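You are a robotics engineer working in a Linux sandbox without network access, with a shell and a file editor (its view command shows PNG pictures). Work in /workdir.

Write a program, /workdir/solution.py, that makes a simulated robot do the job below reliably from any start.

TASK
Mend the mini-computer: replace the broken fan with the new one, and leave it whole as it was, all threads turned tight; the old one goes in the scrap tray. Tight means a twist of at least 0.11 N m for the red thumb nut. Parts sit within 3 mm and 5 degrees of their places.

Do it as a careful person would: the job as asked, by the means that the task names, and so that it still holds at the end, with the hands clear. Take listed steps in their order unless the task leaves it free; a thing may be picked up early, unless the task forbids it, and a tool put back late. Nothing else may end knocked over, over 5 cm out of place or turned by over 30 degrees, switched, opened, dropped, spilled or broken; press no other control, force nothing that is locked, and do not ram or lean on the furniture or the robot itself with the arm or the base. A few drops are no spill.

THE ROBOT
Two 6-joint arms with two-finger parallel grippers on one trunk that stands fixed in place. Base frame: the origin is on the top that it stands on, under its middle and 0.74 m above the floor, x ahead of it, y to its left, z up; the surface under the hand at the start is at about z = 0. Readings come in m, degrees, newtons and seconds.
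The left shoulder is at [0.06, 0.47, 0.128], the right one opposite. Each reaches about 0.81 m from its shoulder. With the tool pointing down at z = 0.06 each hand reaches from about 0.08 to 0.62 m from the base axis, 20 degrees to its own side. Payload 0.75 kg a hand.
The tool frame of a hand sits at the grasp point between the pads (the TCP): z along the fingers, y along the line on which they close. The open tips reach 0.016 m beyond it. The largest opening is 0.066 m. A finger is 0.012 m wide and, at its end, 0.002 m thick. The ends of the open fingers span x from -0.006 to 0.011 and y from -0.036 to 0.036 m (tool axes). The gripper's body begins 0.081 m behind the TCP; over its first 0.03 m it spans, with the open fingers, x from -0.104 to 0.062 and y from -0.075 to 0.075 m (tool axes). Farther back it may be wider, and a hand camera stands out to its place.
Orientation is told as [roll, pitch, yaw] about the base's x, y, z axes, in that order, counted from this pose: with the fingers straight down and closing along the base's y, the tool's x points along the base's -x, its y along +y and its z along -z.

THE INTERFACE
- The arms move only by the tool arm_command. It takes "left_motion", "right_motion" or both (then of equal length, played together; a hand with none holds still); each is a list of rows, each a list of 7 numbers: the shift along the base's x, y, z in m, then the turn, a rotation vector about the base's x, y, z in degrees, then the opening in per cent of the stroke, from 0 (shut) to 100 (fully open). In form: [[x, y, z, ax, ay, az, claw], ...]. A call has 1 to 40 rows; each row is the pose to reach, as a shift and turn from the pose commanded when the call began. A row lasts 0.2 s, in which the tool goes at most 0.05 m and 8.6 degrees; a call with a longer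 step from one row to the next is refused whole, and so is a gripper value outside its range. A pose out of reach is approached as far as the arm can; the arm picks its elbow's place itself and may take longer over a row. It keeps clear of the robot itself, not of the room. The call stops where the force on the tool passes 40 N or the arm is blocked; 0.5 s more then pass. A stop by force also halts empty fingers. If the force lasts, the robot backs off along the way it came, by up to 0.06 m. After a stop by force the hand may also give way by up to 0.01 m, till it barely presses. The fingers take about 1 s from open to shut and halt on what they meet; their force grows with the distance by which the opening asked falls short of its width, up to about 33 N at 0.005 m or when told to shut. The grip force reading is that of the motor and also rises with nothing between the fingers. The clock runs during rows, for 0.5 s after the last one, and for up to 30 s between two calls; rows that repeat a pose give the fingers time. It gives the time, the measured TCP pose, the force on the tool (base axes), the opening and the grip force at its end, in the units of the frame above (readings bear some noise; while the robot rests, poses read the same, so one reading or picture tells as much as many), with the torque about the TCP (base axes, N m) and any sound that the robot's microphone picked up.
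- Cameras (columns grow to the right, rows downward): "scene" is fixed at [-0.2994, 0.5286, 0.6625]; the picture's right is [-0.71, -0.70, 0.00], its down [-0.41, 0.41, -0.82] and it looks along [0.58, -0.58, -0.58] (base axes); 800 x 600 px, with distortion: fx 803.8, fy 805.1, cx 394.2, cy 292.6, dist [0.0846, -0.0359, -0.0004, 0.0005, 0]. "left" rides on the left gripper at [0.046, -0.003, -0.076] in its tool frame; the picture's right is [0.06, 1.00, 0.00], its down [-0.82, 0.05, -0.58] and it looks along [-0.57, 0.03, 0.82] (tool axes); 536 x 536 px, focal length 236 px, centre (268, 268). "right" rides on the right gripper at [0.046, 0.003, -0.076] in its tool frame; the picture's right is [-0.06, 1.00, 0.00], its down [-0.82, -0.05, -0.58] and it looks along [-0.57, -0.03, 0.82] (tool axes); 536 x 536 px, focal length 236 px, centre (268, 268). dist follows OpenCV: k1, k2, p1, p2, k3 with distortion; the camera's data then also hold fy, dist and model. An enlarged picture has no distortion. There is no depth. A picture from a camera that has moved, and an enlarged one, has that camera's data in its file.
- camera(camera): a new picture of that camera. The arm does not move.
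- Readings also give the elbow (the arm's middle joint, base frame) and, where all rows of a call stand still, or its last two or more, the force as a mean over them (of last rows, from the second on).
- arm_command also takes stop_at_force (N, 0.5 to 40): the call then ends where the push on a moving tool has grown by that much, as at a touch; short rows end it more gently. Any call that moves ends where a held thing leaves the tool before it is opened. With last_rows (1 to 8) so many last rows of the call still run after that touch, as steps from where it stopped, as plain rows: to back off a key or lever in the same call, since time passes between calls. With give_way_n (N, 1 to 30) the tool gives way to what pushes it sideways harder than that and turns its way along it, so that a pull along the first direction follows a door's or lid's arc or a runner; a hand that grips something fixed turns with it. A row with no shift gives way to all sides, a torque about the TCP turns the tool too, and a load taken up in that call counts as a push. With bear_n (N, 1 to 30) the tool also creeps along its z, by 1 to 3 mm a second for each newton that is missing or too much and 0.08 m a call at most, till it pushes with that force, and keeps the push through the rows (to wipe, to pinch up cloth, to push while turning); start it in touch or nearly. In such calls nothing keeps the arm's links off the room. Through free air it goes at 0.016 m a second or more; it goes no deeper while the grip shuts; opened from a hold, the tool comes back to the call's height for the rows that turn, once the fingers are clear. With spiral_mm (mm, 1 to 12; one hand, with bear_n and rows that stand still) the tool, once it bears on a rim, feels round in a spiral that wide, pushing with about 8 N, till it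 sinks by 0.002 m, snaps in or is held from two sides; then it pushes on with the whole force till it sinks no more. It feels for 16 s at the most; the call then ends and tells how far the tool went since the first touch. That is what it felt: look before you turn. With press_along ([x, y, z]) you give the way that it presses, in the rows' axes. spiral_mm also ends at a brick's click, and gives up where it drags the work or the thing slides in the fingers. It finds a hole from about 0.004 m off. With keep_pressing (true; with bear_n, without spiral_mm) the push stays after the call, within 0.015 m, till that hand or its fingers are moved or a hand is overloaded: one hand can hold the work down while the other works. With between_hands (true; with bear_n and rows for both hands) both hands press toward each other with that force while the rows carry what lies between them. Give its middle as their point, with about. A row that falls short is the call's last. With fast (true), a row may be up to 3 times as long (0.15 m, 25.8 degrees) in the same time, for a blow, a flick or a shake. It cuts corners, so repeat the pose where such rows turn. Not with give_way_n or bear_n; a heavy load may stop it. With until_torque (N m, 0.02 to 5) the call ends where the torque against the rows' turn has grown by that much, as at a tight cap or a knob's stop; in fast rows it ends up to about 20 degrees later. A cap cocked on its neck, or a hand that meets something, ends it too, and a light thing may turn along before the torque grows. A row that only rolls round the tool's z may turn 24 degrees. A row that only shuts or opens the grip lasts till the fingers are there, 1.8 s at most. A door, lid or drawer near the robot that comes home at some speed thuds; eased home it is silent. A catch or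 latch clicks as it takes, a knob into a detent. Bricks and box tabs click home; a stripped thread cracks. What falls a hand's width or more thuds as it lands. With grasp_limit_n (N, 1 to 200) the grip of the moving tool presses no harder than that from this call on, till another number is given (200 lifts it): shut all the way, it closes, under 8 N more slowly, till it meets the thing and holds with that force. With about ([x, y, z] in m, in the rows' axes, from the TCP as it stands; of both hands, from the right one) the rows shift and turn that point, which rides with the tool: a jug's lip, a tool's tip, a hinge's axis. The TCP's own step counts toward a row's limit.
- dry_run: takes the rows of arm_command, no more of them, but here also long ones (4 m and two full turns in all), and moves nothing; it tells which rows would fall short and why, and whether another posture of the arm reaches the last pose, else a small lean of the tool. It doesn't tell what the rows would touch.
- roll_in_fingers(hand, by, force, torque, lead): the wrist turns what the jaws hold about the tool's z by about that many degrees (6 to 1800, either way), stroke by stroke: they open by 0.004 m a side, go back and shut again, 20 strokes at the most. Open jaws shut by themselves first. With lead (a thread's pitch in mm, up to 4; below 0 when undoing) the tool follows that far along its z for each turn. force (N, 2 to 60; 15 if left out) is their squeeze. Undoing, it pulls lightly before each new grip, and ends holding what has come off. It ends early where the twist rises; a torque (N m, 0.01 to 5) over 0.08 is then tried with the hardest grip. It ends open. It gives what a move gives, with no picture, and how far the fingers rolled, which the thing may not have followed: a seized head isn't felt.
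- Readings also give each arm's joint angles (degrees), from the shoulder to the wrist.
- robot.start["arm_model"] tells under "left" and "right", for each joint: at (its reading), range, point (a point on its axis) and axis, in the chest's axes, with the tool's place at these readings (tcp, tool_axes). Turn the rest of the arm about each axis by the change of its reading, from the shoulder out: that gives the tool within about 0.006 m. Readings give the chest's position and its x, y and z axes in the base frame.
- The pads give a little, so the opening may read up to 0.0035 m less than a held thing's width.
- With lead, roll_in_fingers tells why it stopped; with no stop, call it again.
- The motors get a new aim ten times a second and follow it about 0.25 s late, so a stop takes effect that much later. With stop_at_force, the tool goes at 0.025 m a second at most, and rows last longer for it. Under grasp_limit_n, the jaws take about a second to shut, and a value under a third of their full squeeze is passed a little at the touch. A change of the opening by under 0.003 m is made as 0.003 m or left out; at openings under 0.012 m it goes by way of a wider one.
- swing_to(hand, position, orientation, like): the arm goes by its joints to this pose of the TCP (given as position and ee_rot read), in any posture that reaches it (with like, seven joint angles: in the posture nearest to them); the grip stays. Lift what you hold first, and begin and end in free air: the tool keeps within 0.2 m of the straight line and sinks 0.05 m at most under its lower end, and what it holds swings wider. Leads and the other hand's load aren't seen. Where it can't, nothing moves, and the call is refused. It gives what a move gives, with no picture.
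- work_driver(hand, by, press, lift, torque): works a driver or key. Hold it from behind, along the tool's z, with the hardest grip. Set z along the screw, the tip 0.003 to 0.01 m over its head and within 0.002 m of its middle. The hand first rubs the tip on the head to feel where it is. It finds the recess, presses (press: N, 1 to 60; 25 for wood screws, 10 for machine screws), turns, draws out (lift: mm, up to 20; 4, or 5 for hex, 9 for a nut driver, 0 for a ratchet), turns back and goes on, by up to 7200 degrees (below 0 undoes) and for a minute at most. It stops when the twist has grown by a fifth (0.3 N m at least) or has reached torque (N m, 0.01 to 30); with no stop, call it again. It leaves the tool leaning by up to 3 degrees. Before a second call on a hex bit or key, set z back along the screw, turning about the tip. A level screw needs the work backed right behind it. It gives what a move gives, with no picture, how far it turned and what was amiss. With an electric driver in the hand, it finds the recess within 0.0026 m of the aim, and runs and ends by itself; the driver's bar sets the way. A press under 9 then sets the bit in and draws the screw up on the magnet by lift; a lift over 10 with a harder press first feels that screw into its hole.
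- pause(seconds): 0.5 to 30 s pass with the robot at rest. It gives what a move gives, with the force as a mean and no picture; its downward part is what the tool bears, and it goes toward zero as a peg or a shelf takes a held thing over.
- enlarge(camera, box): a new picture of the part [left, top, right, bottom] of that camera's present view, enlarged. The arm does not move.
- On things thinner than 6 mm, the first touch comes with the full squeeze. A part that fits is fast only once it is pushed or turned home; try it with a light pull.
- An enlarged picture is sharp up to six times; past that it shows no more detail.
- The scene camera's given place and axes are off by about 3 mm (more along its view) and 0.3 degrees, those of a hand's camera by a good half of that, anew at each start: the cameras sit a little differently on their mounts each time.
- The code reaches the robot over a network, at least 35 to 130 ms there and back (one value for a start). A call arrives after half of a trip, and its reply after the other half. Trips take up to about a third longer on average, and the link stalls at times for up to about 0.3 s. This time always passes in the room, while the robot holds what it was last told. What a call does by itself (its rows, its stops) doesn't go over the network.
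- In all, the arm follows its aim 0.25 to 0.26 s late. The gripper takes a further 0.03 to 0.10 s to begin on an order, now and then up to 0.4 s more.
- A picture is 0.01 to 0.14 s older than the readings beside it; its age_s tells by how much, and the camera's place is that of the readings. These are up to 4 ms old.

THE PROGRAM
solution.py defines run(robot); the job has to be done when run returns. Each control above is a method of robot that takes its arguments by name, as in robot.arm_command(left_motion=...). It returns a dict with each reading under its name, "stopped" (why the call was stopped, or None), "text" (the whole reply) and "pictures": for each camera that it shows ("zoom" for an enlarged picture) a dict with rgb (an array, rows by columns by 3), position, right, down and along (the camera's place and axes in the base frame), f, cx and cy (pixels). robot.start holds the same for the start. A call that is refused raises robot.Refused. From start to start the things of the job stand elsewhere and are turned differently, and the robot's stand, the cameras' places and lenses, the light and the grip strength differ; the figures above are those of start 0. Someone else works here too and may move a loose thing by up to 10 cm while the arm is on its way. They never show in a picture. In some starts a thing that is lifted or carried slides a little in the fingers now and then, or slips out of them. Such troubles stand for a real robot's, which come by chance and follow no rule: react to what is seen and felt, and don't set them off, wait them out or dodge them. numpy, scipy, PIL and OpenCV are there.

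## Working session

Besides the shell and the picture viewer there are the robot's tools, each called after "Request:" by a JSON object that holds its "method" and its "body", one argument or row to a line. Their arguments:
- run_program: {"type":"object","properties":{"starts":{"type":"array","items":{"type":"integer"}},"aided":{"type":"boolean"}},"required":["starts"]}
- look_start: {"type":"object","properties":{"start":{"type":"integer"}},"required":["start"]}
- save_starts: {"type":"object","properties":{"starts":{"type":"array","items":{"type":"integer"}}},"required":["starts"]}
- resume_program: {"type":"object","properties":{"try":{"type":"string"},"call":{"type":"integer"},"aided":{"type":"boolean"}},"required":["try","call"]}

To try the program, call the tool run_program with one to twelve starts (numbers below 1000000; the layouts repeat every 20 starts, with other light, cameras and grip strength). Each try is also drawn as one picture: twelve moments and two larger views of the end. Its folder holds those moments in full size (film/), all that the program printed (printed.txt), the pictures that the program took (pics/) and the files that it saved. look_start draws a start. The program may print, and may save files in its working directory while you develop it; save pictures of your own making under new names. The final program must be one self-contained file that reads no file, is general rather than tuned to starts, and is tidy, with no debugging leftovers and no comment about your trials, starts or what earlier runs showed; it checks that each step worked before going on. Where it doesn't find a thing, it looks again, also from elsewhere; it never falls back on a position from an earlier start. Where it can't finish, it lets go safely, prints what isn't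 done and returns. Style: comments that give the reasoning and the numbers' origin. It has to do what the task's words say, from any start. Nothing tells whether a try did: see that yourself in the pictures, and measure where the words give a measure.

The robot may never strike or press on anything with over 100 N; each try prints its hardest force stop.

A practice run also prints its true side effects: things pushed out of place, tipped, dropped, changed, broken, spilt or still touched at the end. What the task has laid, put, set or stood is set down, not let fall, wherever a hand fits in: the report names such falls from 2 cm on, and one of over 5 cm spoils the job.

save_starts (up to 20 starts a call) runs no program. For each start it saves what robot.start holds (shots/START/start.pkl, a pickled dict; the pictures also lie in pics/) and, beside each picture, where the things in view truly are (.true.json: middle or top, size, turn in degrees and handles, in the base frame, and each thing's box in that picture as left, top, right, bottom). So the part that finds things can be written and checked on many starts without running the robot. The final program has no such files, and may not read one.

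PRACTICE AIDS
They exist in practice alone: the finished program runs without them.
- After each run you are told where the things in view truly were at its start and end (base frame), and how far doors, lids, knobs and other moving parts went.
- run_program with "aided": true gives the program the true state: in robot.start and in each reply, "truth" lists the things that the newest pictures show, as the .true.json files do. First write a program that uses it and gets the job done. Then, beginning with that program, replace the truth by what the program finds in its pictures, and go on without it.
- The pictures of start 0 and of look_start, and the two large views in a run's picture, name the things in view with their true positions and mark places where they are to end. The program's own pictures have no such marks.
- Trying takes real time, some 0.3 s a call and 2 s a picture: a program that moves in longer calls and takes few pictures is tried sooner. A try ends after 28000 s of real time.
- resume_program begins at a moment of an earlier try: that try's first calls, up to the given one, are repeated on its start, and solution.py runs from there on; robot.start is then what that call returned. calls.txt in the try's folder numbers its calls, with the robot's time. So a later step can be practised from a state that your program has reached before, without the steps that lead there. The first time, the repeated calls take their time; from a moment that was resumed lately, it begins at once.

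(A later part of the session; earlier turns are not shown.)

```bash
cd /workdir; ls; ls src; wc -l src/*; python3 w/mis.py 028_start212 | head -80
```

```text
dev
pics
runs
shots
solution.py
src
start0
w
10_geo.py
20_vision.py
25_shapes.py
30_kin.py
40_arm.py
45_eye.py
50_bench.py
55_look.py
60_handling.py
70_job.py
    92 src/10_geo.py
   369 src/20_vision.py
   188 src/25_shapes.py
    45 src/30_kin.py
   136 src/40_arm.py
   195 src/45_eye.py
   256 src/50_bench.py
   232 src/55_look.py
   278 src/60_handling.py
   275 src/70_job.py
  2066 total
028_start212 320 #512 remove/unscrew/centre_on/give_up_on/__init__ ("the thumb nut isn't where it was",)
      fit#509 NUT (363.6 31.2 49.7 y79.4 t0.0) d [-0.0, 0.4, -0.3, -0.0, -0.0, 0.0] m0.06 s1.00
      fit#511 LID (316.9 98.5 40.4 y79.3 t0.3) d [-0.5, -0.1, -1.6, 0.1, 0.3, -0.1] m0.98 s0.29
028_start212 352 #590 remove/put_aside/take/grip/approach/look/give_up_on/__init__ ("the thumb nut isn't where it was",)
      fit#587 STANDING_NUT (435.3 10.6 16.9 y-3.9 t0.4) d [-2.0, 27.8, 9.9, 0.2, 0.4, -3.9] m0.37 s0.82
      fit#588 FLIPPED_NUT (460.8 -25.4 25.4 y137.8 t0.0) d [23.6, -8.2, 18.4, 180.0, -0.0, 0.0] m0.03 s0.62
      fit#589 LYING_NUT (408.9 -16.2 18.6 y160.0 t90.0) d [-28.3, 1.0, 11.6, 20.5, 116.4, 116.4] m0.00 s0.66
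028_start212 575 #1051 fit/enter/travel/__init__ ('the new fan slipped out of the fingers',)
      before [('omputer', [320, 99, 27], -102.0, 0), ('ir duct', [457, 390, 9], -103.0, 0), ('ter lid', [305, 386, 9], -104.0, 0), ('new fan', [162, -5, 62], 57.0, 1), ('umb nut', [303, 260, 7], -141.0, 0), ('umb nut', [226, -9, 7], -117.0, 0), ('ken fan', [329, -126, 10], 10.0, 0)]
      after [('new fan', [184, -13, 6], -167.0, 180)]
028_start212 613 #1128 it/fetch/make_ready/put_aside/take/grip/settle/solve_leaning ("a pose is out of the left arm's reach",)
028_start212 619 #1139 recover/_s/survey/go_home/travel ('the left arm was stopped (stopped in row 12 (left hand): the force o
028_start212 621 #1143 recover/_s/survey/go_home/travel/solve_leaning ("a pose is out of the left arm's reach",)
028_start212 621 #1144 recover/_s/survey/go_home/travel/safe_height/solve_leaning ("a pose is out of the left arm's reach",)
```

```bash
cd /workdir; cat src/45_eye.py src/50_bench.py
```

```text
# The part of a hand camera's picture that holds the finger tips and what lies between them.
CLOSE_UP = [118, 30, 418, 330]
# The wrist is 0.2 m behind the TCP, and the arm is straight when it is 0.605 m from the shoulder.
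WRIST, STRETCH = 0.2, 0.598
# So this is how far out an arm can work on the case with its fingers straight down.
REACH = 0.57
# The roll joint ends at 175 degrees.
ROLL = 165


class ArmError:
    """What was measured at one place: the tool's true height and tilt (about and across the arm's
    line) less the read ones, with the doubt in both."""

    def __init__(self, place, value, height_doubt, tilt_doubt):
        self.place, self.value = place, value
        self.height_doubt, self.tilt_doubt = height_doubt, tilt_doubt

    def way_to(self, T):
        """How far the TCP and the wrist have to go from this place to T."""
        change = T - self.place
        return norm([apart(self.place, T), 0.5 * change[2, 3], WRIST * norm(change[:3, 2])])


class Arm(Mover):
    """An arm that corrects its read pose by what its own camera sees.

    The tool truly lies some millimetres and degrees from where it is read, by an error that
    changes little within one work place. Its sideways part cancels, because each thing is seen by
    the hand that takes it. Its height and tilt are measured on things that rest level."""

    def __init__(self, link, side):
        super().__init__(link, side)
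        self.shoulder = pose(self.chain.point[0] * [1, 1, 0])
        self.home = flat(0.30, 0.9 * self.shoulder[1, 3], 0.25, 0) @ FINGERS_DOWN
        # grip is the load's pose in the tool frame.
        self.load, self.grip, self.grip_seen = None, np.eye(4), False
        self.error = ArmError(self.read, np.zeros(3), 4 * MM, 2.5)
        self.errors = [self.error]
        # The camera sits a little differently on its mount each time; the fingers show how.
        picture = link.reading["pictures"][side]
        told_mount = inv(self.read) @ View.told_pose(picture)
        fingers = refine(View(picture, told_mount), finger_edges(self.value("grip_width")),
                         np.eye(4), 6 * MM, [2 * MM] * 3 + [0.2] * 3)
        self.mount = inv(fingers.pose) @ told_mount

    def error_axes(self, T):
        """Turns an error's value into a step for moved."""
        out = (T[:3, 3] - self.shoulder[:3, 3]) * [1, 1, 0] / apart(T, self.shoulder)
        return np.array([[*UP, 0, 0, 0], [0, 0, 0, *out], [0, 0, 0, *np.cross(UP, out)]]).T

    def corrected(self, T, sign=1):
        return moved(T, sign * self.error_axes(T) @ self.error.value)

    @property
    def tool(self):
        return self.corrected(self.read)

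    def recall_error(self, T):
        self.error = min(self.errors, key=lambda error: error.way_to(T))

    def reaches(self, T, margin=0.0):
        return 0.2 < apart(T, self.shoulder) < REACH - margin

    def within(self, T, reach):
        """T, drawn in toward the shoulder if it lies beyond this reach."""
        inward = (self.shoulder - T)[:3, 3] * [1, 1, 0]
        return pose(inward * max(1 - reach / norm(inward), 0)) @ T

    def stretch(self, T):
        return norm(drawn_back(self.corrected(T, -1), WRIST)[:3, 3] - self.chain.point[1])

    def solve(self, T):
        """The joint angles for tool pose T, or None."""
        if self.stretch(T) > STRETCH:
            return None
        q = self.chain.inverse(self.corrected(T, -1), self.joints)
        return q if q is not None and abs(q[5]) < ROLL + 8 else None

    def solve_leaning(self, T):
        """As solve, with the fingers leaning outward by as much as the arm's reach calls for."""
        for lean in (*range(6), *range(6, 46, 3)):
            q = self.solve(moved(T, -lean * self.error_axes(T)[:, 2]))
            if q is not None:
                return q
        raise Mishap(f"a pose is out of the {self.side} arm's reach")

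    def go(self, T, **options):
        return self.drive(self.solve_leaning(T), **options)

    def send(self, poses, **options):
        start = self.tool
        reply = super().send(poses, **options)
        if self.load and self.value("grip_width") < 0.6 * self.load.width:
            # The arm stops a quarter of a second late, so the part lies back along its way.
            part, self.load = self.load, None
            back = (start - self.tool)[:3, 3]
            back *= min(1, 0.045 / (norm(back) + MM))
            part.lay(levelled(pose(back) @ self.tool @ self.grip, 0))
            raise Missing(part, "slipped out of the fingers")
        if reply["stopped"] and "until_torque" not in options:
            raise Mishap(f"the {self.side} arm was stopped ({reply['stopped']})")
        return reply

    def settle(self, T, tolerance, lever=0.03, height=MM):
        """Go to T, anew till nothing within lever of the TCP is off sideways by over tolerance.
        Each try comes from behind, so that the joints' friction acts the same way each time.
        It ends early if the tool presses on something."""
        idle = self.value("ft_force")[2]
        for _ in range(6):
            if self.value("ft_force")[2] > max(idle, 0) + 12:
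                break
            miss = gap(np.eye(4), inv(T) @ self.tool)
            sideways = np.hypot(norm(miss[:2]), np.radians(miss[5]) * lever)
            if sideways < tolerance and abs(miss[2]) < height and norm(miss[3:]) < 1.2:
                break
            if miss[2] > -4 * MM:
                self.go(drawn_back(T, 6 * MM), step=0.01)
            self.go(T, step=0.01)

    def lower(self, T, above, below, up=UP):
        """Lower the tool in steps from above over T until it touches something, to below under T
        at the most. Gives how far over T it stands.

        The arm gives 1 mm for 2 to 6 N, so a touch shows as a shortfall or as a growing force. In
        free air the force reading wanders by up to 4 N."""
        idle = None
        for height in np.arange(above, -below - 2.9 * MM, -3 * MM):
            self.go(pose(height * up) @ T, free=False)
            over, push = (self.tool - T)[:3, 3] @ up, self.value("ft_force") @ up
            idle = push if idle is None else idle
            if over - height > 3.5 * MM or push - idle > (4 if over - height > 1.5 * MM else 10):
                break
        return over

    def view(self, box=None):
        """A picture from where the hand is, with the fingers marked as hiding the room."""
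        reply = (self.link.call("enlarge", camera=self.side, box=box) if box
                 else self.link.call("camera", camera=self.side))
        picture, = reply["pictures"].values()
        # The picture's own place is off by an error of its own, so the tool's pose is used instead.
        tool = self.tool
        view = View(picture, tool @ self.mount)
        # The pads sink into a load, which then hides them.
        for body in finger_bodies(self.load.width + MM if self.load else self.value("grip_width")):
            view.hide(apply(tool, body))
        if self.load:
            self.inspect_load(view, tool)
        return view

    def hide_in(self, view):
        """Mark the arm, whose links are 50 mm thick, as hiding the room from the scene camera."""
        joints, cube = self.chain.frames(self.joints)[2], np.mgrid[-1:2:2, -1:2:2, -1:2:2].reshape(3, -1).T
        for a, b in zip(joints[1:], joints[2:]):
            view.hide(np.vstack([a + 0.025 * cube, b + 0.025 * cube]))
        view.hide(apply(self.tool, HAND_POINTS * [0.7, 0.7, 1]))

    def inspect_load(self, view, tool):
        """Measure how the load sits in the fingers, and mark it as hiding the room."""
        shape, fits = self.load.shape, []
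        for slack in (1, 4, 10):
            doubt = [min(slack, 5) * MM] * 3 + [0.7 * slack] * 3
            fits.append(locate(view, shape, tool @ self.grip, np.array(doubt)))
            if fits[-1].match > shape.sure:
                break
        # A wider search has to do clearly better, since it has more to go wrong on.
        fit = fits[np.argmax([fit.match * 0.87 ** i for i, fit in enumerate(fits)])]
        self.grip_seen = fit.match > 0.65 * shape.sure
        if self.grip_seen:
            self.grip = inv(tool) @ fit.pose
        view.hide(apply(tool @ self.grip, shape.body))

    def doubt(self, T, shift, turn):
        """The doubt in a thing at T as this hand sees it. The error changes by about 1 mm and
        0.3 degrees for each 50 mm that the hand has gone since it was measured."""
        way = self.error.way_to(self.read)
        tilt = np.hypot(self.error.tilt_doubt, 6 * way)
        height = norm([self.error.height_doubt, 0.02 * way, np.radians(tilt) * apart(T, self.read)])
        return np.array([shift, shift, height, tilt, tilt, turn])

    def level_by(self, view, fit, height, tilt=True):
        """Correct the arm's error and the view so that the fitted thing lies at its height and,
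        with tilt, level. Gives the thing's pose."""
        tool, spread = view.pose @ inv(self.mount), np.sqrt(np.diag(fit.spread))
        step = np.r_[0, 0, 0, np.degrees(np.cross(fit.pose[:3, 2], UP)) * tilt]
        step[2] = height - (moved(tool, step) @ inv(tool) @ fit.pose)[2, 3]
        view.pose = moved(tool, step) @ self.mount
        tilt_doubt = max(*spread[3:5], 0.3) if tilt else self.doubt(tool, 0, 0)[3]
        height_doubt = max(spread[2], 0.5 * MM, np.radians(tilt_doubt) * apart(tool, fit.pose))
        value = self.error.value + step @ self.error_axes(tool)
        self.error = ArmError(tool, value, height_doubt, tilt_doubt)
        self.errors = [e for e in self.errors if e.way_to(tool) > 0.04] + [self.error]
        return levelled(moved(tool, step) @ inv(tool) @ fit.pose, height)


# ---------------------------------------------------------------- the things

class Missing(Mishap):
    """A thing isn't where it was thought to be."""

    def __init__(self, thing, what="isn't where it was"):
        super().__init__(f"the {thing.name} {what}")
        thing.lost = True


class Thing:
    """A thing that lies on the bench, or on another thing with which it then moves. It is askew
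    when it lies at a slant or on something where it doesn't belong."""

    def __init__(self, name, shape):
        self.name, self.shape = name, shape
        # Till it is found, it counts as lying off the bench.
        self.lay(pose((2, 0, 0)))
        self.lost, self.was_seen, self.searches = True, False, 0

    @property
    def pose(self):
        return self.on.pose @ self.local if self.on else self.local

    def lay(self, local, on=None, askew=False):
        self.local, self.on, self.askew = local, on, askew
        self.lost, self.was_seen = False, True

    def seen_at(self, T):
        if self.on:
            self.on.seen_at(T @ inv(self.local))
        else:
            self.lay(T)

    def relief(self, points, margin):
        """Its height at these points, or 0 beside it. It is taken as wider by margin."""
        T, blocks = self.pose, self.shape.blocks
        if self.askew:
            cloud = apply(T, self.shape.cloud)
            low, high = cloud.min(0), cloud.max(0)
            T, blocks = pose((low + high) / 2 * [1, 1, 0]), np.array([[0, 0, *(high - low)[:2] / 2, high[2]]])
        off = abs(apply(inv(T), points)[..., None, :2] - blocks[:, :2])
        return ((off < blocks[:, 2:4] + margin).all(-1) * (T[2, 3] + blocks[:, 4])).max(-1)


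class Part(Thing):
    """A thing that is taken. Sizes are given in mm.

    shapes tell how it looks: the first when it lies level, the others when it has fallen.
    holds give the width between the pads, the finger tips' height and how far off its middle it can
    be taken; the last is for when it lies upside down. entry is how far over its seat it first
    meets the case, and thread how far it is screwed down from that seat."""

    def __init__(self, name, shapes, holds, seat, entry, thread=0.0):
        self.shapes, self.holds = shapes, np.array(holds) * MM
        super().__init__(name, shapes[0])
        self.seat, self.entry, self.thread = pose(np.array(seat) * MM), entry * MM, thread
        # Whether it was found to be snapped in or screwed tight.
        self.fast = False

    def lay(self, local, on=None, askew=False):
        super().lay(local, on, askew)
        self.flipped = tilt_of(local) > 120
        # A nut that stands upright looks the same wherever that is.
        self.shape = self.shapes[1 if askew and (self.shape.period or tilt_of(local) > 15) else 0]
        self.width, self.tips, self.play = self.holds[-1 if self.flipped else 0]

    @property
    def opening(self):
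        """The fingers' opening on their way to it; there is less room round a fallen part."""
        return min(self.width + (12 if self.askew else 18) * MM, STROKE)

    def grasp(self, yaw, lean=0, aside=0):
        """The tool's pose in the part's frame, leaning about the line on which the fingers close.
        The pads' middle is 2.5 mm from the TCP, but a nut that is turned has to sit on the roll axis.
        Leaning fingers stay higher, to clear the ground, and reach past a nut's widest place."""
        ahead = 2.5 * MM if self.shape.period or lean else 0.3 * MM
        sin = np.sin(np.radians(lean))
        past, rise = (0, 2.5 * MM) if self.shape.period else (3.5 * MM, 4 * MM)
        face = raised(UPSIDE_DOWN, self.shape.top) if self.flipped else np.eye(4)
        return (face @ flat(0, 0, self.tips + rise * abs(sin), yaw)
                @ pose((aside - past * sin, 0, 0), (0, lean, 0)) @ FINGERS_DOWN @ pose((-ahead, 0, -TIPS)))

    def grasps(self, square):
        """The grasps with their costs, the plainest first. The hand's camera looks along the
        fingers at 27 degrees, so it would lose sight of the part at a greater negative lean."""
        # With its corner toward the hand's camera, the lid leaves two sides of the case in view.
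        yaws = np.arange(0, 360, 90 if self.shape.period else 45) + 45 * (self.shape is LID_SHAPE)
        leans = [0] if square else [0, 15, -15, 30, -30, 42, 55, 70, 85]
        asides = {0} if square else {0, self.play, -self.play}
        return sorted(((abs(lean) / 45 + abs(aside) / 0.02, self.grasp(yaw, lean, aside))
                       for yaw in yaws for lean in leans for aside in asides), key=lambda pair: pair[0])


# ---------------------------------------------------------------- the bench, and getting about on it

# The bench top in front of the robot, as a grid of cells.
CELL = 5 * MM
CELLS = np.mgrid[-20:150, -125:126, 0:1][..., 0].transpose(1, 2, 0) * CELL
# An awkwardness that rules a pose out.
IMPOSSIBLE = 15
# With the TCP this high, the hand clears all that stands within its reach.
CRUISE = 0.19


def at_cells(grid, points):
    i = np.round((points[..., :2] - CELLS[0, 0, :2]) / CELL).astype(int)
    return grid[np.clip(i[..., 0], 0, grid.shape[0] - 1), np.clip(i[..., 1], 0, grid.shape[1] - 1)]


def depth_in(area):
    """How far each cell lies inside an area of cells; it is negative outside."""
    inside, outside = (cv2.distanceTransform(np.uint8(cells), cv2.DIST_L2, 5) for cells in (area, ~area))
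    return (inside - outside) * CELL


def cells_from(arm, offset=0):
    return norm(CELLS + offset - arm.shoulder[:3, 3], axis=-1)


class Bench:
    """Where the things are, where there is room, and how a hand gets from place to place."""

    def __init__(self, robot):
        self.link = Link(robot)
        self.arms = [Arm(self.link, side) for side in ("left", "right")]
        self.case, self.tray = Thing("case", CASE_SHAPE), Thing("scrap tray", TRAY_SHAPE)
        # The lid is taken by the round boss in its middle, and the duct by the ring on its square foot.
        self.lid = Part("lid", [LID_SHAPE] * 2, [(56, 6.5, 0)], (0, 0, 42), 11)
        self.duct = Part("air duct", [DUCT_SHAPE, FALLEN_DUCT_SHAPE], [(47.4, 8, 0), (55, 7, 12)], (0, 0, 32), 4)
        # The finger tips stay 7 mm up a fan, since its seat in the case has a rim.
        fan = [(50, 7, 12), (50, 5, 12)], (0, 0, 24), 3.5
        self.old_fan = Part("broken fan", OLD_FAN_SHAPES, *fan)
        self.new_fan = Part("new fan", NEW_FAN_SHAPES, *fan)
        # A nut's seat is where it rests loose on its thread's start.
        self.nuts = [Part("thumb nut", [NUT_SHAPE, *FALLEN_NUT_SHAPES], [(17.5, 2.5, 0)],
                          (*stud, 50), 3, THREAD) for stud in STUDS]
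        for part in (self.lid, self.duct, self.old_fan):
            part.lay(part.seat, self.case)
        for nut in self.nuts:
            nut.lay(raised(nut.seat, -THREAD), self.case)
        self.things = [self.case, self.tray, self.lid, self.duct, self.old_fan, self.new_fan, *self.nuts]
        # The cells that were bare at the last survey, and those that were ever seen bare.
        self.bare, self.ever_bare = np.zeros((2, *CELLS.shape[:2]), bool)
        # How deep each cell lies within what is neither bare nor part of the job.
        self.strange = np.ones(CELLS.shape[:2])

    def ground(self, points, margin, but=None):
        """The height of the known things at these points, without one and what lies on it."""
        loads = [arm.load for arm in self.arms]
        return np.max([thing.relief(points, margin) for thing in self.things
                       if thing not in loads and not (but and but in (thing, thing.on))], axis=0)

    def clutter(self, points):
        """The height that other things may have at these points. Only their footprint is known, so
        they are taken to rise steeply from 25 mm outside it to the height of a standing leaflet."""
        return np.clip(2.5 * (at_cells(self.strange, points) + 0.025), 0, 0.27)

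    def spare_room(self, thing, yaw):
        """For each cell, the room that would be left round a thing put there at this yaw."""
        own_place = (thing.relief(CELLS, 0.025) > 0) & (self.ground(CELLS, 0.025, thing) == 0)
        # The trunk stands at the origin, and a hand needs room beside it.
        free = (self.bare | own_place) & (self.ground(CELLS, 0, thing) == 0) & (norm(CELLS, axis=-1) > 0.085)
        under = np.mgrid[-1:1:5j, -1:1:5j, 0:1].reshape(3, -1).T * thing.shape.body.max(0)
        return at_cells(depth_in(free), CELLS[:, :, None] + apply(spun(yaw), under)).min(-1) - 0.012

    def spot(self, part, giver, taker):
        """A free place near a part, where giver can set it down and taker work on it, or None."""
        yaw, small = yaw_of(self.case.pose), part is not self.lid
        spare = self.spare_room(part, yaw)
        # The fingers stand out beyond a small part, by up to 28 mm.
        cost = (norm(CELLS - part.pose[:3, 3] * [1, 1, 0], axis=-1)
                - 3 * np.minimum(spare, 0.025 + 0.016 * small) - small * 20 * np.minimum(spare, 0.016))
        cost[spare <= 0] = np.inf
        # A hand that leans gets farther, but what is seated in the case has to be taken squarely.
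        for arm, farthest in ((giver, REACH + 0.07 * (not part.on)), (taker, REACH - 0.01)):
            reach = cells_from(arm)
            cost += 2 * np.maximum(reach - 0.48, 0) + 20 * np.maximum(reach - REACH + 0.028, 0)
            cost[(reach < 0.24) | (reach > farthest)] = np.inf
        if giver is taker is self.arms[0]:
            # What both arms reach stays free for handing things over.
            cost += 2 * np.maximum(REACH + part.shape.radius + 0.03 - cells_from(self.arms[1]), 0)
        return flat(*CELLS.reshape(-1, 3)[cost.argmin()], yaw) if cost.min() < np.inf else None

    def awkwardness(self, arm, T, part, limit=IMPOSSIBLE):
        """How much a tool pose, with the fingers open round a part, crowds the things about it and
        the arm's own limits. Up to about 1 it is comfortable; from limit on it isn't worked out."""
        fingers, hand = apply(T, finger_points(part.opening)), apply(T, HAND_POINTS)
        cost = ((tilt_of(T @ FINGERS_DOWN) / 45) ** 2 + (max(arm.stretch(T) - 0.572, 0) / 0.015) ** 2
                + max(0, *((self.clutter(at) - at[:, 2]).max() for at in (fingers, hand))) / 0.04
                + max(0.06 - norm(hand[:, :2], axis=1).min(), 0) / 0.01)
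        if cost < limit:
            cost += max((self.ground(hand, 0.02, part) - hand[:, 2]).max() + 0.01, 0) / 0.003
        for margin, weight in ((0, 3), (2 * MM, 1.5), (5 * MM, 0.5)):
            if cost < limit:
                depth = (self.ground(fingers, margin, part) - fingers[:, 2]).max()
                cost += weight * np.clip(depth / (4 * MM), 0, 1.5)
        q = arm.solve(T) if cost < limit else None
        return np.inf if q is None or abs(q[5]) > ROLL - 5 else cost + 0.3 * (q[5] / ROLL) ** 2

    def in_sight(self, arm, T, part):
        """Whether a hand's camera sees a part's middle past the other things on its way to T."""
        line = np.linspace(apply(part.pose, part.shape.body.mean(0)), (drawn_back(T, 0.03) @ arm.mount)[:3, 3], 25)
        return (self.ground(line[2:], 2 * MM, part) < line[2:, 2]).all()

    def safe_height(self, arm, T):
        """How high the TCP has to go to T, so that the hand and its load pass 14 mm over all."""
        points = [finger_points(arm.value("grip_width")), HAND_POINTS]
        points = np.vstack(points + ([apply(arm.grip, arm.load.shape.cloud)] if arm.load else []))
        start, end, height = arm.joints, arm.solve_leaning(T), 0.0
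        for q in np.linspace(start, end, 2 + int(apart(arm.tool, T) / 0.03 + abs(end - start).max() / 20)):
            tool = arm.corrected(arm.chain.forward(q))
            at = apply(tool, points)
            under = np.maximum(self.ground(at, 0.03), self.clutter(at))
            height = max(height, tool[2, 3] + (under - at[:, 2]).max())
        return min(height + 0.014, CRUISE)

    def travel(self, arm, T):
        """Take the tool to T over the things on the way, but no higher than they call for."""
        here = arm.tool
        if apart(here, T) > 0.015 or norm(gap(here, T)[3:]) > 10:
            low = self.safe_height(arm, T)
            if here[2, 3] < low:
                arm.go(raised(here, low - here[2, 3]))
            arm.get_in_step()
            if max(here[2, 3], T[2, 3]) > CRUISE + 0.02:
                # The long way from or to home is kept high from end to end.
                end = arm.within(here if T is arm.home else T, 0.48)
                arm.go(raised(end, CRUISE - end[2, 3]))
            arm.recall_error(T)
            if T[2, 3] < low:
                arm.go(raised(T, low - T[2, 3]))
        arm.go(T)

    def go_home(self, arm):
        if norm(gap(arm.tool, arm.home)[:3]) > 0.03:
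            self.travel(arm, arm.home)

    def clear_for(self, arm):
        """Only one arm works at a time; the other waits at home."""
        for other in self.arms:
            if other is not arm:
                self.go_home(other)

    def arm_for(self, *places):
        """The first arm that reaches all these places with its fingers straight down, or None."""
        for margin in (0.025, 0):
            for arm in self.arms:
                if all(arm.reaches(T, margin) for T in places):
                    return arm
        return None

    def nearest_arm(self, T):
        return min(self.arms, key=lambda arm: apart(arm.shoulder, T))
```

```bash
cd /workdir; cat src/60_handling.py
```

```text
# ---------------------------------------------------------------- taking and placing parts

# How far to the side, in the tool's frame, the lid is held to look past it at the case.
PEEK = 0.05
# The parts go in from about 1.2 mm off. If two tries fail, the aim itself is off, and is varied by that much.
NUDGES = np.array([(0, 0, 0), (0, 0, 0), (1, 0, 0), (-1, 0, 0), (0, 1, 0), (0, -1, 0)]) * 1.2 * MM


class Handling(Sight):
    """Takes parts and sets them down."""

    def turned(self, part, T):
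        """The poses in which a part may lie at T. The lid and the duct keep the way they face."""
        step = 360 if part in (self.lid, self.duct) else part.shape.period or 45
        return [T @ spun(yaw) for yaw in range(0, 360, step)]

    def lying_at(self, part, spot):
        """The ways to set a part down at a spot, the best first. So near the bench a hand can turn
        by only about 100 degrees. A part that is far from level may therefore have to be let go at
        a slant from which it tips on to its foot, or on to its side, to be taken again."""
        yaws = (0, 90, -90, 180) if part is self.lid else (0, 45, -45, 90, -90, 135, -135, 180)
        slants, goals = (20, 112) if part in self.nuts else (20, 45, 68) + (90,) * (part is not self.duct), []
        for slant in [0] + [slant for slant in slants if slant < tilt_of(part.pose) - 10]:
            for spin in range(0, 360, 360 if not slant else 90 if part.shape.period else 45):
                T = pose(turn=(slant, 0, 0)) @ spun(spin)
                body = apply(T, part.shape.body)
                T = pose(-np.r_[body.mean(0)[:2], body[:, 2].min()]) @ T
                goals += [spot @ spun(yaw) @ T for yaw in yaws]
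        return goals

    def fuss(self, part, goal):
        """The cost of the work that is left if a part is set down at goal."""
        turn = abs(wrap(yaw_of(goal) - yaw_of(self.case.pose))) * (part in (self.lid, self.duct))
        return tilt_of(goal) / 20 + turn / 180

    def easiest(self, arm, part, grasp, goals, limit=IMPOSSIBLE):
        """The least cost with which this grasp sets a part down at one of the goals, and that goal."""
        best = limit, goals[0]
        for goal in goals:
            cost, T = self.fuss(part, goal), goal @ grasp
            if part is self.lid and goal[2, 3] > 0.04 and not part.on:
                cost += (max(arm.stretch(raised(T, 0.025) @ pose((-PEEK, 0, 0))) - 0.58, 0) / 0.005) ** 2
            cost += self.awkwardness(arm, T, part, best[0] - cost)
            if cost < best[0]:
                best = cost, goal
        return best

    def best_grasp(self, arm, part, goals, square):
        """The least cost of taking a part to one of the goals, and the grasp for it."""
        best = IMPOSSIBLE, None
        for cost, grasp in part.grasps(square):
            if cost < best[0]:
                cost += self.awkwardness(arm, part.pose @ grasp, part, best[0] - cost)
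            if cost < best[0] and not part.on:
                cost += 4 * (not self.in_sight(arm, part.pose @ grasp, part))
            if cost < best[0]:
                limit = best[0] - cost
                rest = self.easiest(arm, part, grasp, goals, limit)[0]
                if rest < limit:
                    best = cost + rest, grasp
        return best

    def choose(self, part, goals_of, square):
        """The least cost of taking a part to a goal, and the arm for it. goals_of holds each arm's goals."""
        return min(((self.best_grasp(arm, part, goals, square)[0] + 0.5 * self.arms.index(arm), arm)
                    for arm, goals in goals_of.items()), key=lambda pair: pair[0], default=(np.inf, None))

    def approach(self, arm, part, grasp_for):
        """Bring the open fingers over a part till it is seen where it was expected."""
        self.clear_for(arm)
        arm.set_fingers(part.opening)
        for _ in range(4):
            grasp = grasp_for()
            if grasp is None:
                break
            expected = part.pose @ grasp
            if part.on is self.case:
                self.overlook(arm, expected)
            else:
                self.travel(arm, drawn_back(expected, 0.05))
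                self.look(arm, part, 8 * MM)
            change, expected = gap(expected, part.pose @ grasp), part.pose @ grasp
            if norm(change[:3]) < 0.025 and norm(change[3:]) < 12:
                arm.go(drawn_back(expected, 0.02))
                self.look(arm, part, 4 * MM, part if part in self.nuts else None)
                change = gap(expected, part.pose @ grasp)
                if norm(change[:3]) < 0.012 and norm(change[3:]) < 12:
                    return grasp
        raise Mishap(f"the {arm.side} hand can't get at the {part.name}")

    def shut_on(self, arm, part):
        """The pads give, so the opening reads up to 3.5 mm less than the part's width."""
        if not -4.5 * MM < arm.set_fingers(0) - part.width < 2.5 * MM:
            arm.set_fingers(part.opening)
            raise Missing(part.on or part, "isn't between the fingers")

    def grip(self, arm, part, goals, square):
        grasp = self.approach(arm, part, lambda: self.best_grasp(arm, part, goals, square)[1])
        T = part.pose @ grasp
        arm.settle(drawn_back(T, 0.014), 2 * MM, height=3 * MM)
        if not part.askew:
            arm.settle(T, 2 * MM)
        elif arm.lower(T, 9 * MM, MM, -T[:3, 2]) > 4 * MM:
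            raise Missing(part, "lies where the fingers don't fit")
        arm.relax()
        self.shut_on(arm, part)

    def lift(self, arm, part):
        """Lift a gripped part off, and make sure that the case stays behind."""
        arm.load, arm.grip = part, inv(arm.tool) @ part.pose
        arm.grip[1, 3] = 0
        start, was_on = arm.tool, part.on
        part.lay(part.pose, askew=part.askew)
        part.fast = False
        arm.go(raised(start, 0.008), step=3 * MM, free=False)
        arm.go(raised(start, 0.02), step=0.01)
        view = arm.view()
        if was_on and part is not self.lid:
            mark = self.landmark(self.case)
            stayed, came = (locate(view, mark.shape, raised(mark.pose, dz), [3 * MM, 3 * MM, 3 * MM, 2, 2, 3])
                            for dz in (0, 0.012))
            fit = came if came.match > 1.15 * stayed.match else stayed
            rise = (fit.pose @ inv(mark.pose) @ part.pose - part.pose)[2, 3]
            if rise > 0.011 and fit.match > mark.shape.sure:
                arm.go(start, step=3 * MM, free=False)
                part.lay(part.seat, self.case)
                self.let_go(arm)
                raise Mishap(f"the {part.name} didn't come off")

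    def take(self, arm, part, goals, square):
        self.grip(arm, part, goals, square)
        self.lift(arm, part)

    def let_go(self, arm):
        """Ease the push, open the fingers and draw them back clear of the part."""
        arm.load = None
        arm.relax()
        if arm.opening == 0:
            arm.set_fingers(arm.value("grip_width") + 16 * MM)
        arm.go(drawn_back(arm.tool, 0.03), step=0.01)

    def set_down(self, arm, goals):
        """Set the load down on the level ground at the easiest of the goals, and let go."""
        part = arm.load
        goal = self.easiest(arm, part, inv(arm.grip), goals)[1]
        self.travel(arm, raised(goal, 0.02) @ inv(arm.grip))
        arm.view()
        T = goal @ inv(arm.grip)
        doubt = min(3 * arm.doubt(T, 0, 0)[2], 9 * MM)
        arm.go(raised(T, doubt + 4 * MM), step=0.01)
        if arm.lower(T, doubt + MM, doubt + 9 * MM) > 13 * MM:
            arm.go(raised(T, 0.03))
            self.bare &= norm(CELLS - goal[:3, 3], axis=-1) > part.shape.radius
            raise Mishap(f"something lies where the {part.name} was to go")
        T = arm.tool @ arm.grip
        slanted = tilt_of(goal) > 1
        part.lay(T if slanted else levelled(T, goal[2, 3]), askew=slanted)
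        self.let_go(arm)
        if not slanted:
            self.look(arm, part, 4 * MM)
        elif not self.hunt(part):
            raise Missing(part)

    def put_aside(self, part, takers=()):
        """Set a part on a free spot, if possible within reach of one of the takers."""
        self.survey()
        goals_of = {}
        for arm in self.arms:
            taker = arm if arm in takers or not takers or part.flipped else takers[0]
            for spot in (self.spot(part, arm, taker), self.spot(part, arm, arm)):
                if spot is not None:
                    goals_of.setdefault(arm, self.lying_at(part, spot))
        cost, arm = self.choose(part, goals_of, bool(part.on))
        if cost >= IMPOSSIBLE:
            raise Missing(part.on or part, "lies where no hand can take it")
        self.take(arm, part, goals_of[arm], bool(part.on))
        self.set_down(arm, goals_of[arm])

    def make_ready(self, part, goal, seated):
        """Move a part till one arm can take it straight to the goal, and give that arm. If it is
        to be seated there, it has to lie flat and be taken squarely."""
        takers = [arm for arm in self.arms if arm.reaches(goal)] or [self.nearest_arm(goal)]
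        for tries in range(5):
            if not (seated and part.askew):
                goals_of = {arm: self.turned(part, goal) for arm in self.arms}
                cost, arm = self.choose(part, goals_of, seated or bool(part.on))
                if cost < (IMPOSSIBLE if tries else 5):
                    return arm
            self.put_aside(part, takers)
        raise Mishap(f"the {part.name} can't be taken to its place")

    def shift_case(self, by):
        self.case.local = pose(by * [1, 1, 0]) @ self.case.local

    def slide_case(self, goal):
        """Slide the case by the boss on its lid; it is too heavy for a hand to lift."""
        goals = [goal @ self.lid.seat]
        cost, arm = self.choose(self.lid, {arm: goals for arm in self.arms}, False)
        if cost >= IMPOSSIBLE:
            raise Mishap("the case is out of reach")
        self.grip(arm, self.lid, goals, False)
        held, lead = inv(self.case.pose) @ arm.tool, np.zeros(6)
        for _ in range(4):
            # The drag holds the soft arm back, so the aim leads by what is still missing.
            arm.go(moved(goal @ held, lead), step=5 * MM, free=False)
            short = gap(arm.tool, goal @ held) * [1, 1, 0, 0, 0, 1]
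            lead += short
            if norm(short[:2]) < 3 * MM and abs(short[5]) < 3:
                break
        self.case.seen_at(levelled(arm.tool @ inv(held), 0))
        self.let_go(arm)
        self.look(arm, self.case, 4 * MM)

    def aim(self, arm, tool_at):
        """Measure where the load's seat is from close by. tool_at gives the tool's pose that puts
        the load some height over the seat."""
        part = arm.load
        if part is self.lid:
            # The lid hides the case. It is looked past from two places to one side, and what the
            # distance does to the result is reckoned back to no distance.
            seen = []
            for aside, shift in ((PEEK, 5 * MM), (PEEK / 2, 1.5 * MM)):
                self.travel(arm, tool_at(part.entry + 4 * MM) @ pose((-aside, 0, 0)))
                self.look(arm, self.case, shift)
                seen.append(self.case.pose[:3, 3])
            self.shift_case(seen[1] - seen[0])
        elif part in self.nuts:
            # The lid has play on the studs, so the stud itself is sought, just above the held nut.
            self.look(arm, self.case, 4 * MM)
            arm.settle(tool_at(0.028), 2 * MM, height=2 * MM)
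            stud = raised(self.case.pose @ part.seat, -THREAD)
            fit = locate(arm.view(CLOSE_UP), STUD_SHAPE, stud, [MM, MM, 0.1 * MM, 0.1, 0.1, 0.1])
            if fit.shown > 0.45:
                if fit.match < STUD_SHAPE.least:
                    raise Missing(self.case)
                self.shift_case(fit.pose[:3, 3] - stud[:3, 3])
        else:
            arm.settle(tool_at(part.entry + 6 * MM), 2 * MM, height=2 * MM)
            self.look(arm, self.case)
        if not arm.grip_seen:
            raise Mishap(f"the {part.name} sits badly in the fingers")

    def height_over_seat(self, arm):
        """How far the load is over its seat, by a picture that shows both. Depth is what one
        picture tells worst, so the grip as it was measured before counts half."""
        before = arm.grip
        if arm.load is not self.lid:
            self.look(arm, self.case)
        return (inv(self.case.pose @ arm.load.seat) @ arm.tool @ (before + arm.grip) / 2)[2, 3]

    def enter(self, arm):
        """Lower the load into its seat in the case. Gives the tool's pose with the load seated."""
        part = arm.load
        goals = self.turned(part, self.case.pose @ part.seat)
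        if part in self.nuts:
            # Only the grille tells the height at a corner of the lid, so the camera has to be on that side.
            goals = [goal for goal in goals if (arm.grip @ inv(goal) @ self.case.pose)[0, 3] > 0.04]
        seat = inv(self.case.pose) @ self.easiest(arm, part, inv(arm.grip), goals)[1]

        def tool_at(height):
            return raised(self.case.pose @ seat, height) @ inv(arm.grip)

        if part is not self.lid:
            self.travel(arm, tool_at(0.028 if part in self.nuts else 0.04))
            self.look(arm, self.case, 6 * MM)
        for nudge in NUDGES:
            self.aim(arm, tool_at)
            self.shift_case(nudge)
            arm.go(tool_at(part.entry + 8 * MM), step=0.01)
            arm.settle(tool_at(part.entry + 2 * MM), 0.6 * MM, part.shape.radius, 1.5 * MM)
            arm.lower(tool_at(0), part.entry - MM, 5 * MM)
            self.shift_case(-nudge)
            if -3 * MM < self.height_over_seat(arm) < 0.6 * part.entry:
                return tool_at(0)
            arm.go(tool_at(part.entry + 6 * MM), step=3 * MM, free=False)
        raise Mishap(f"the {part.name} doesn't go into its place")
```

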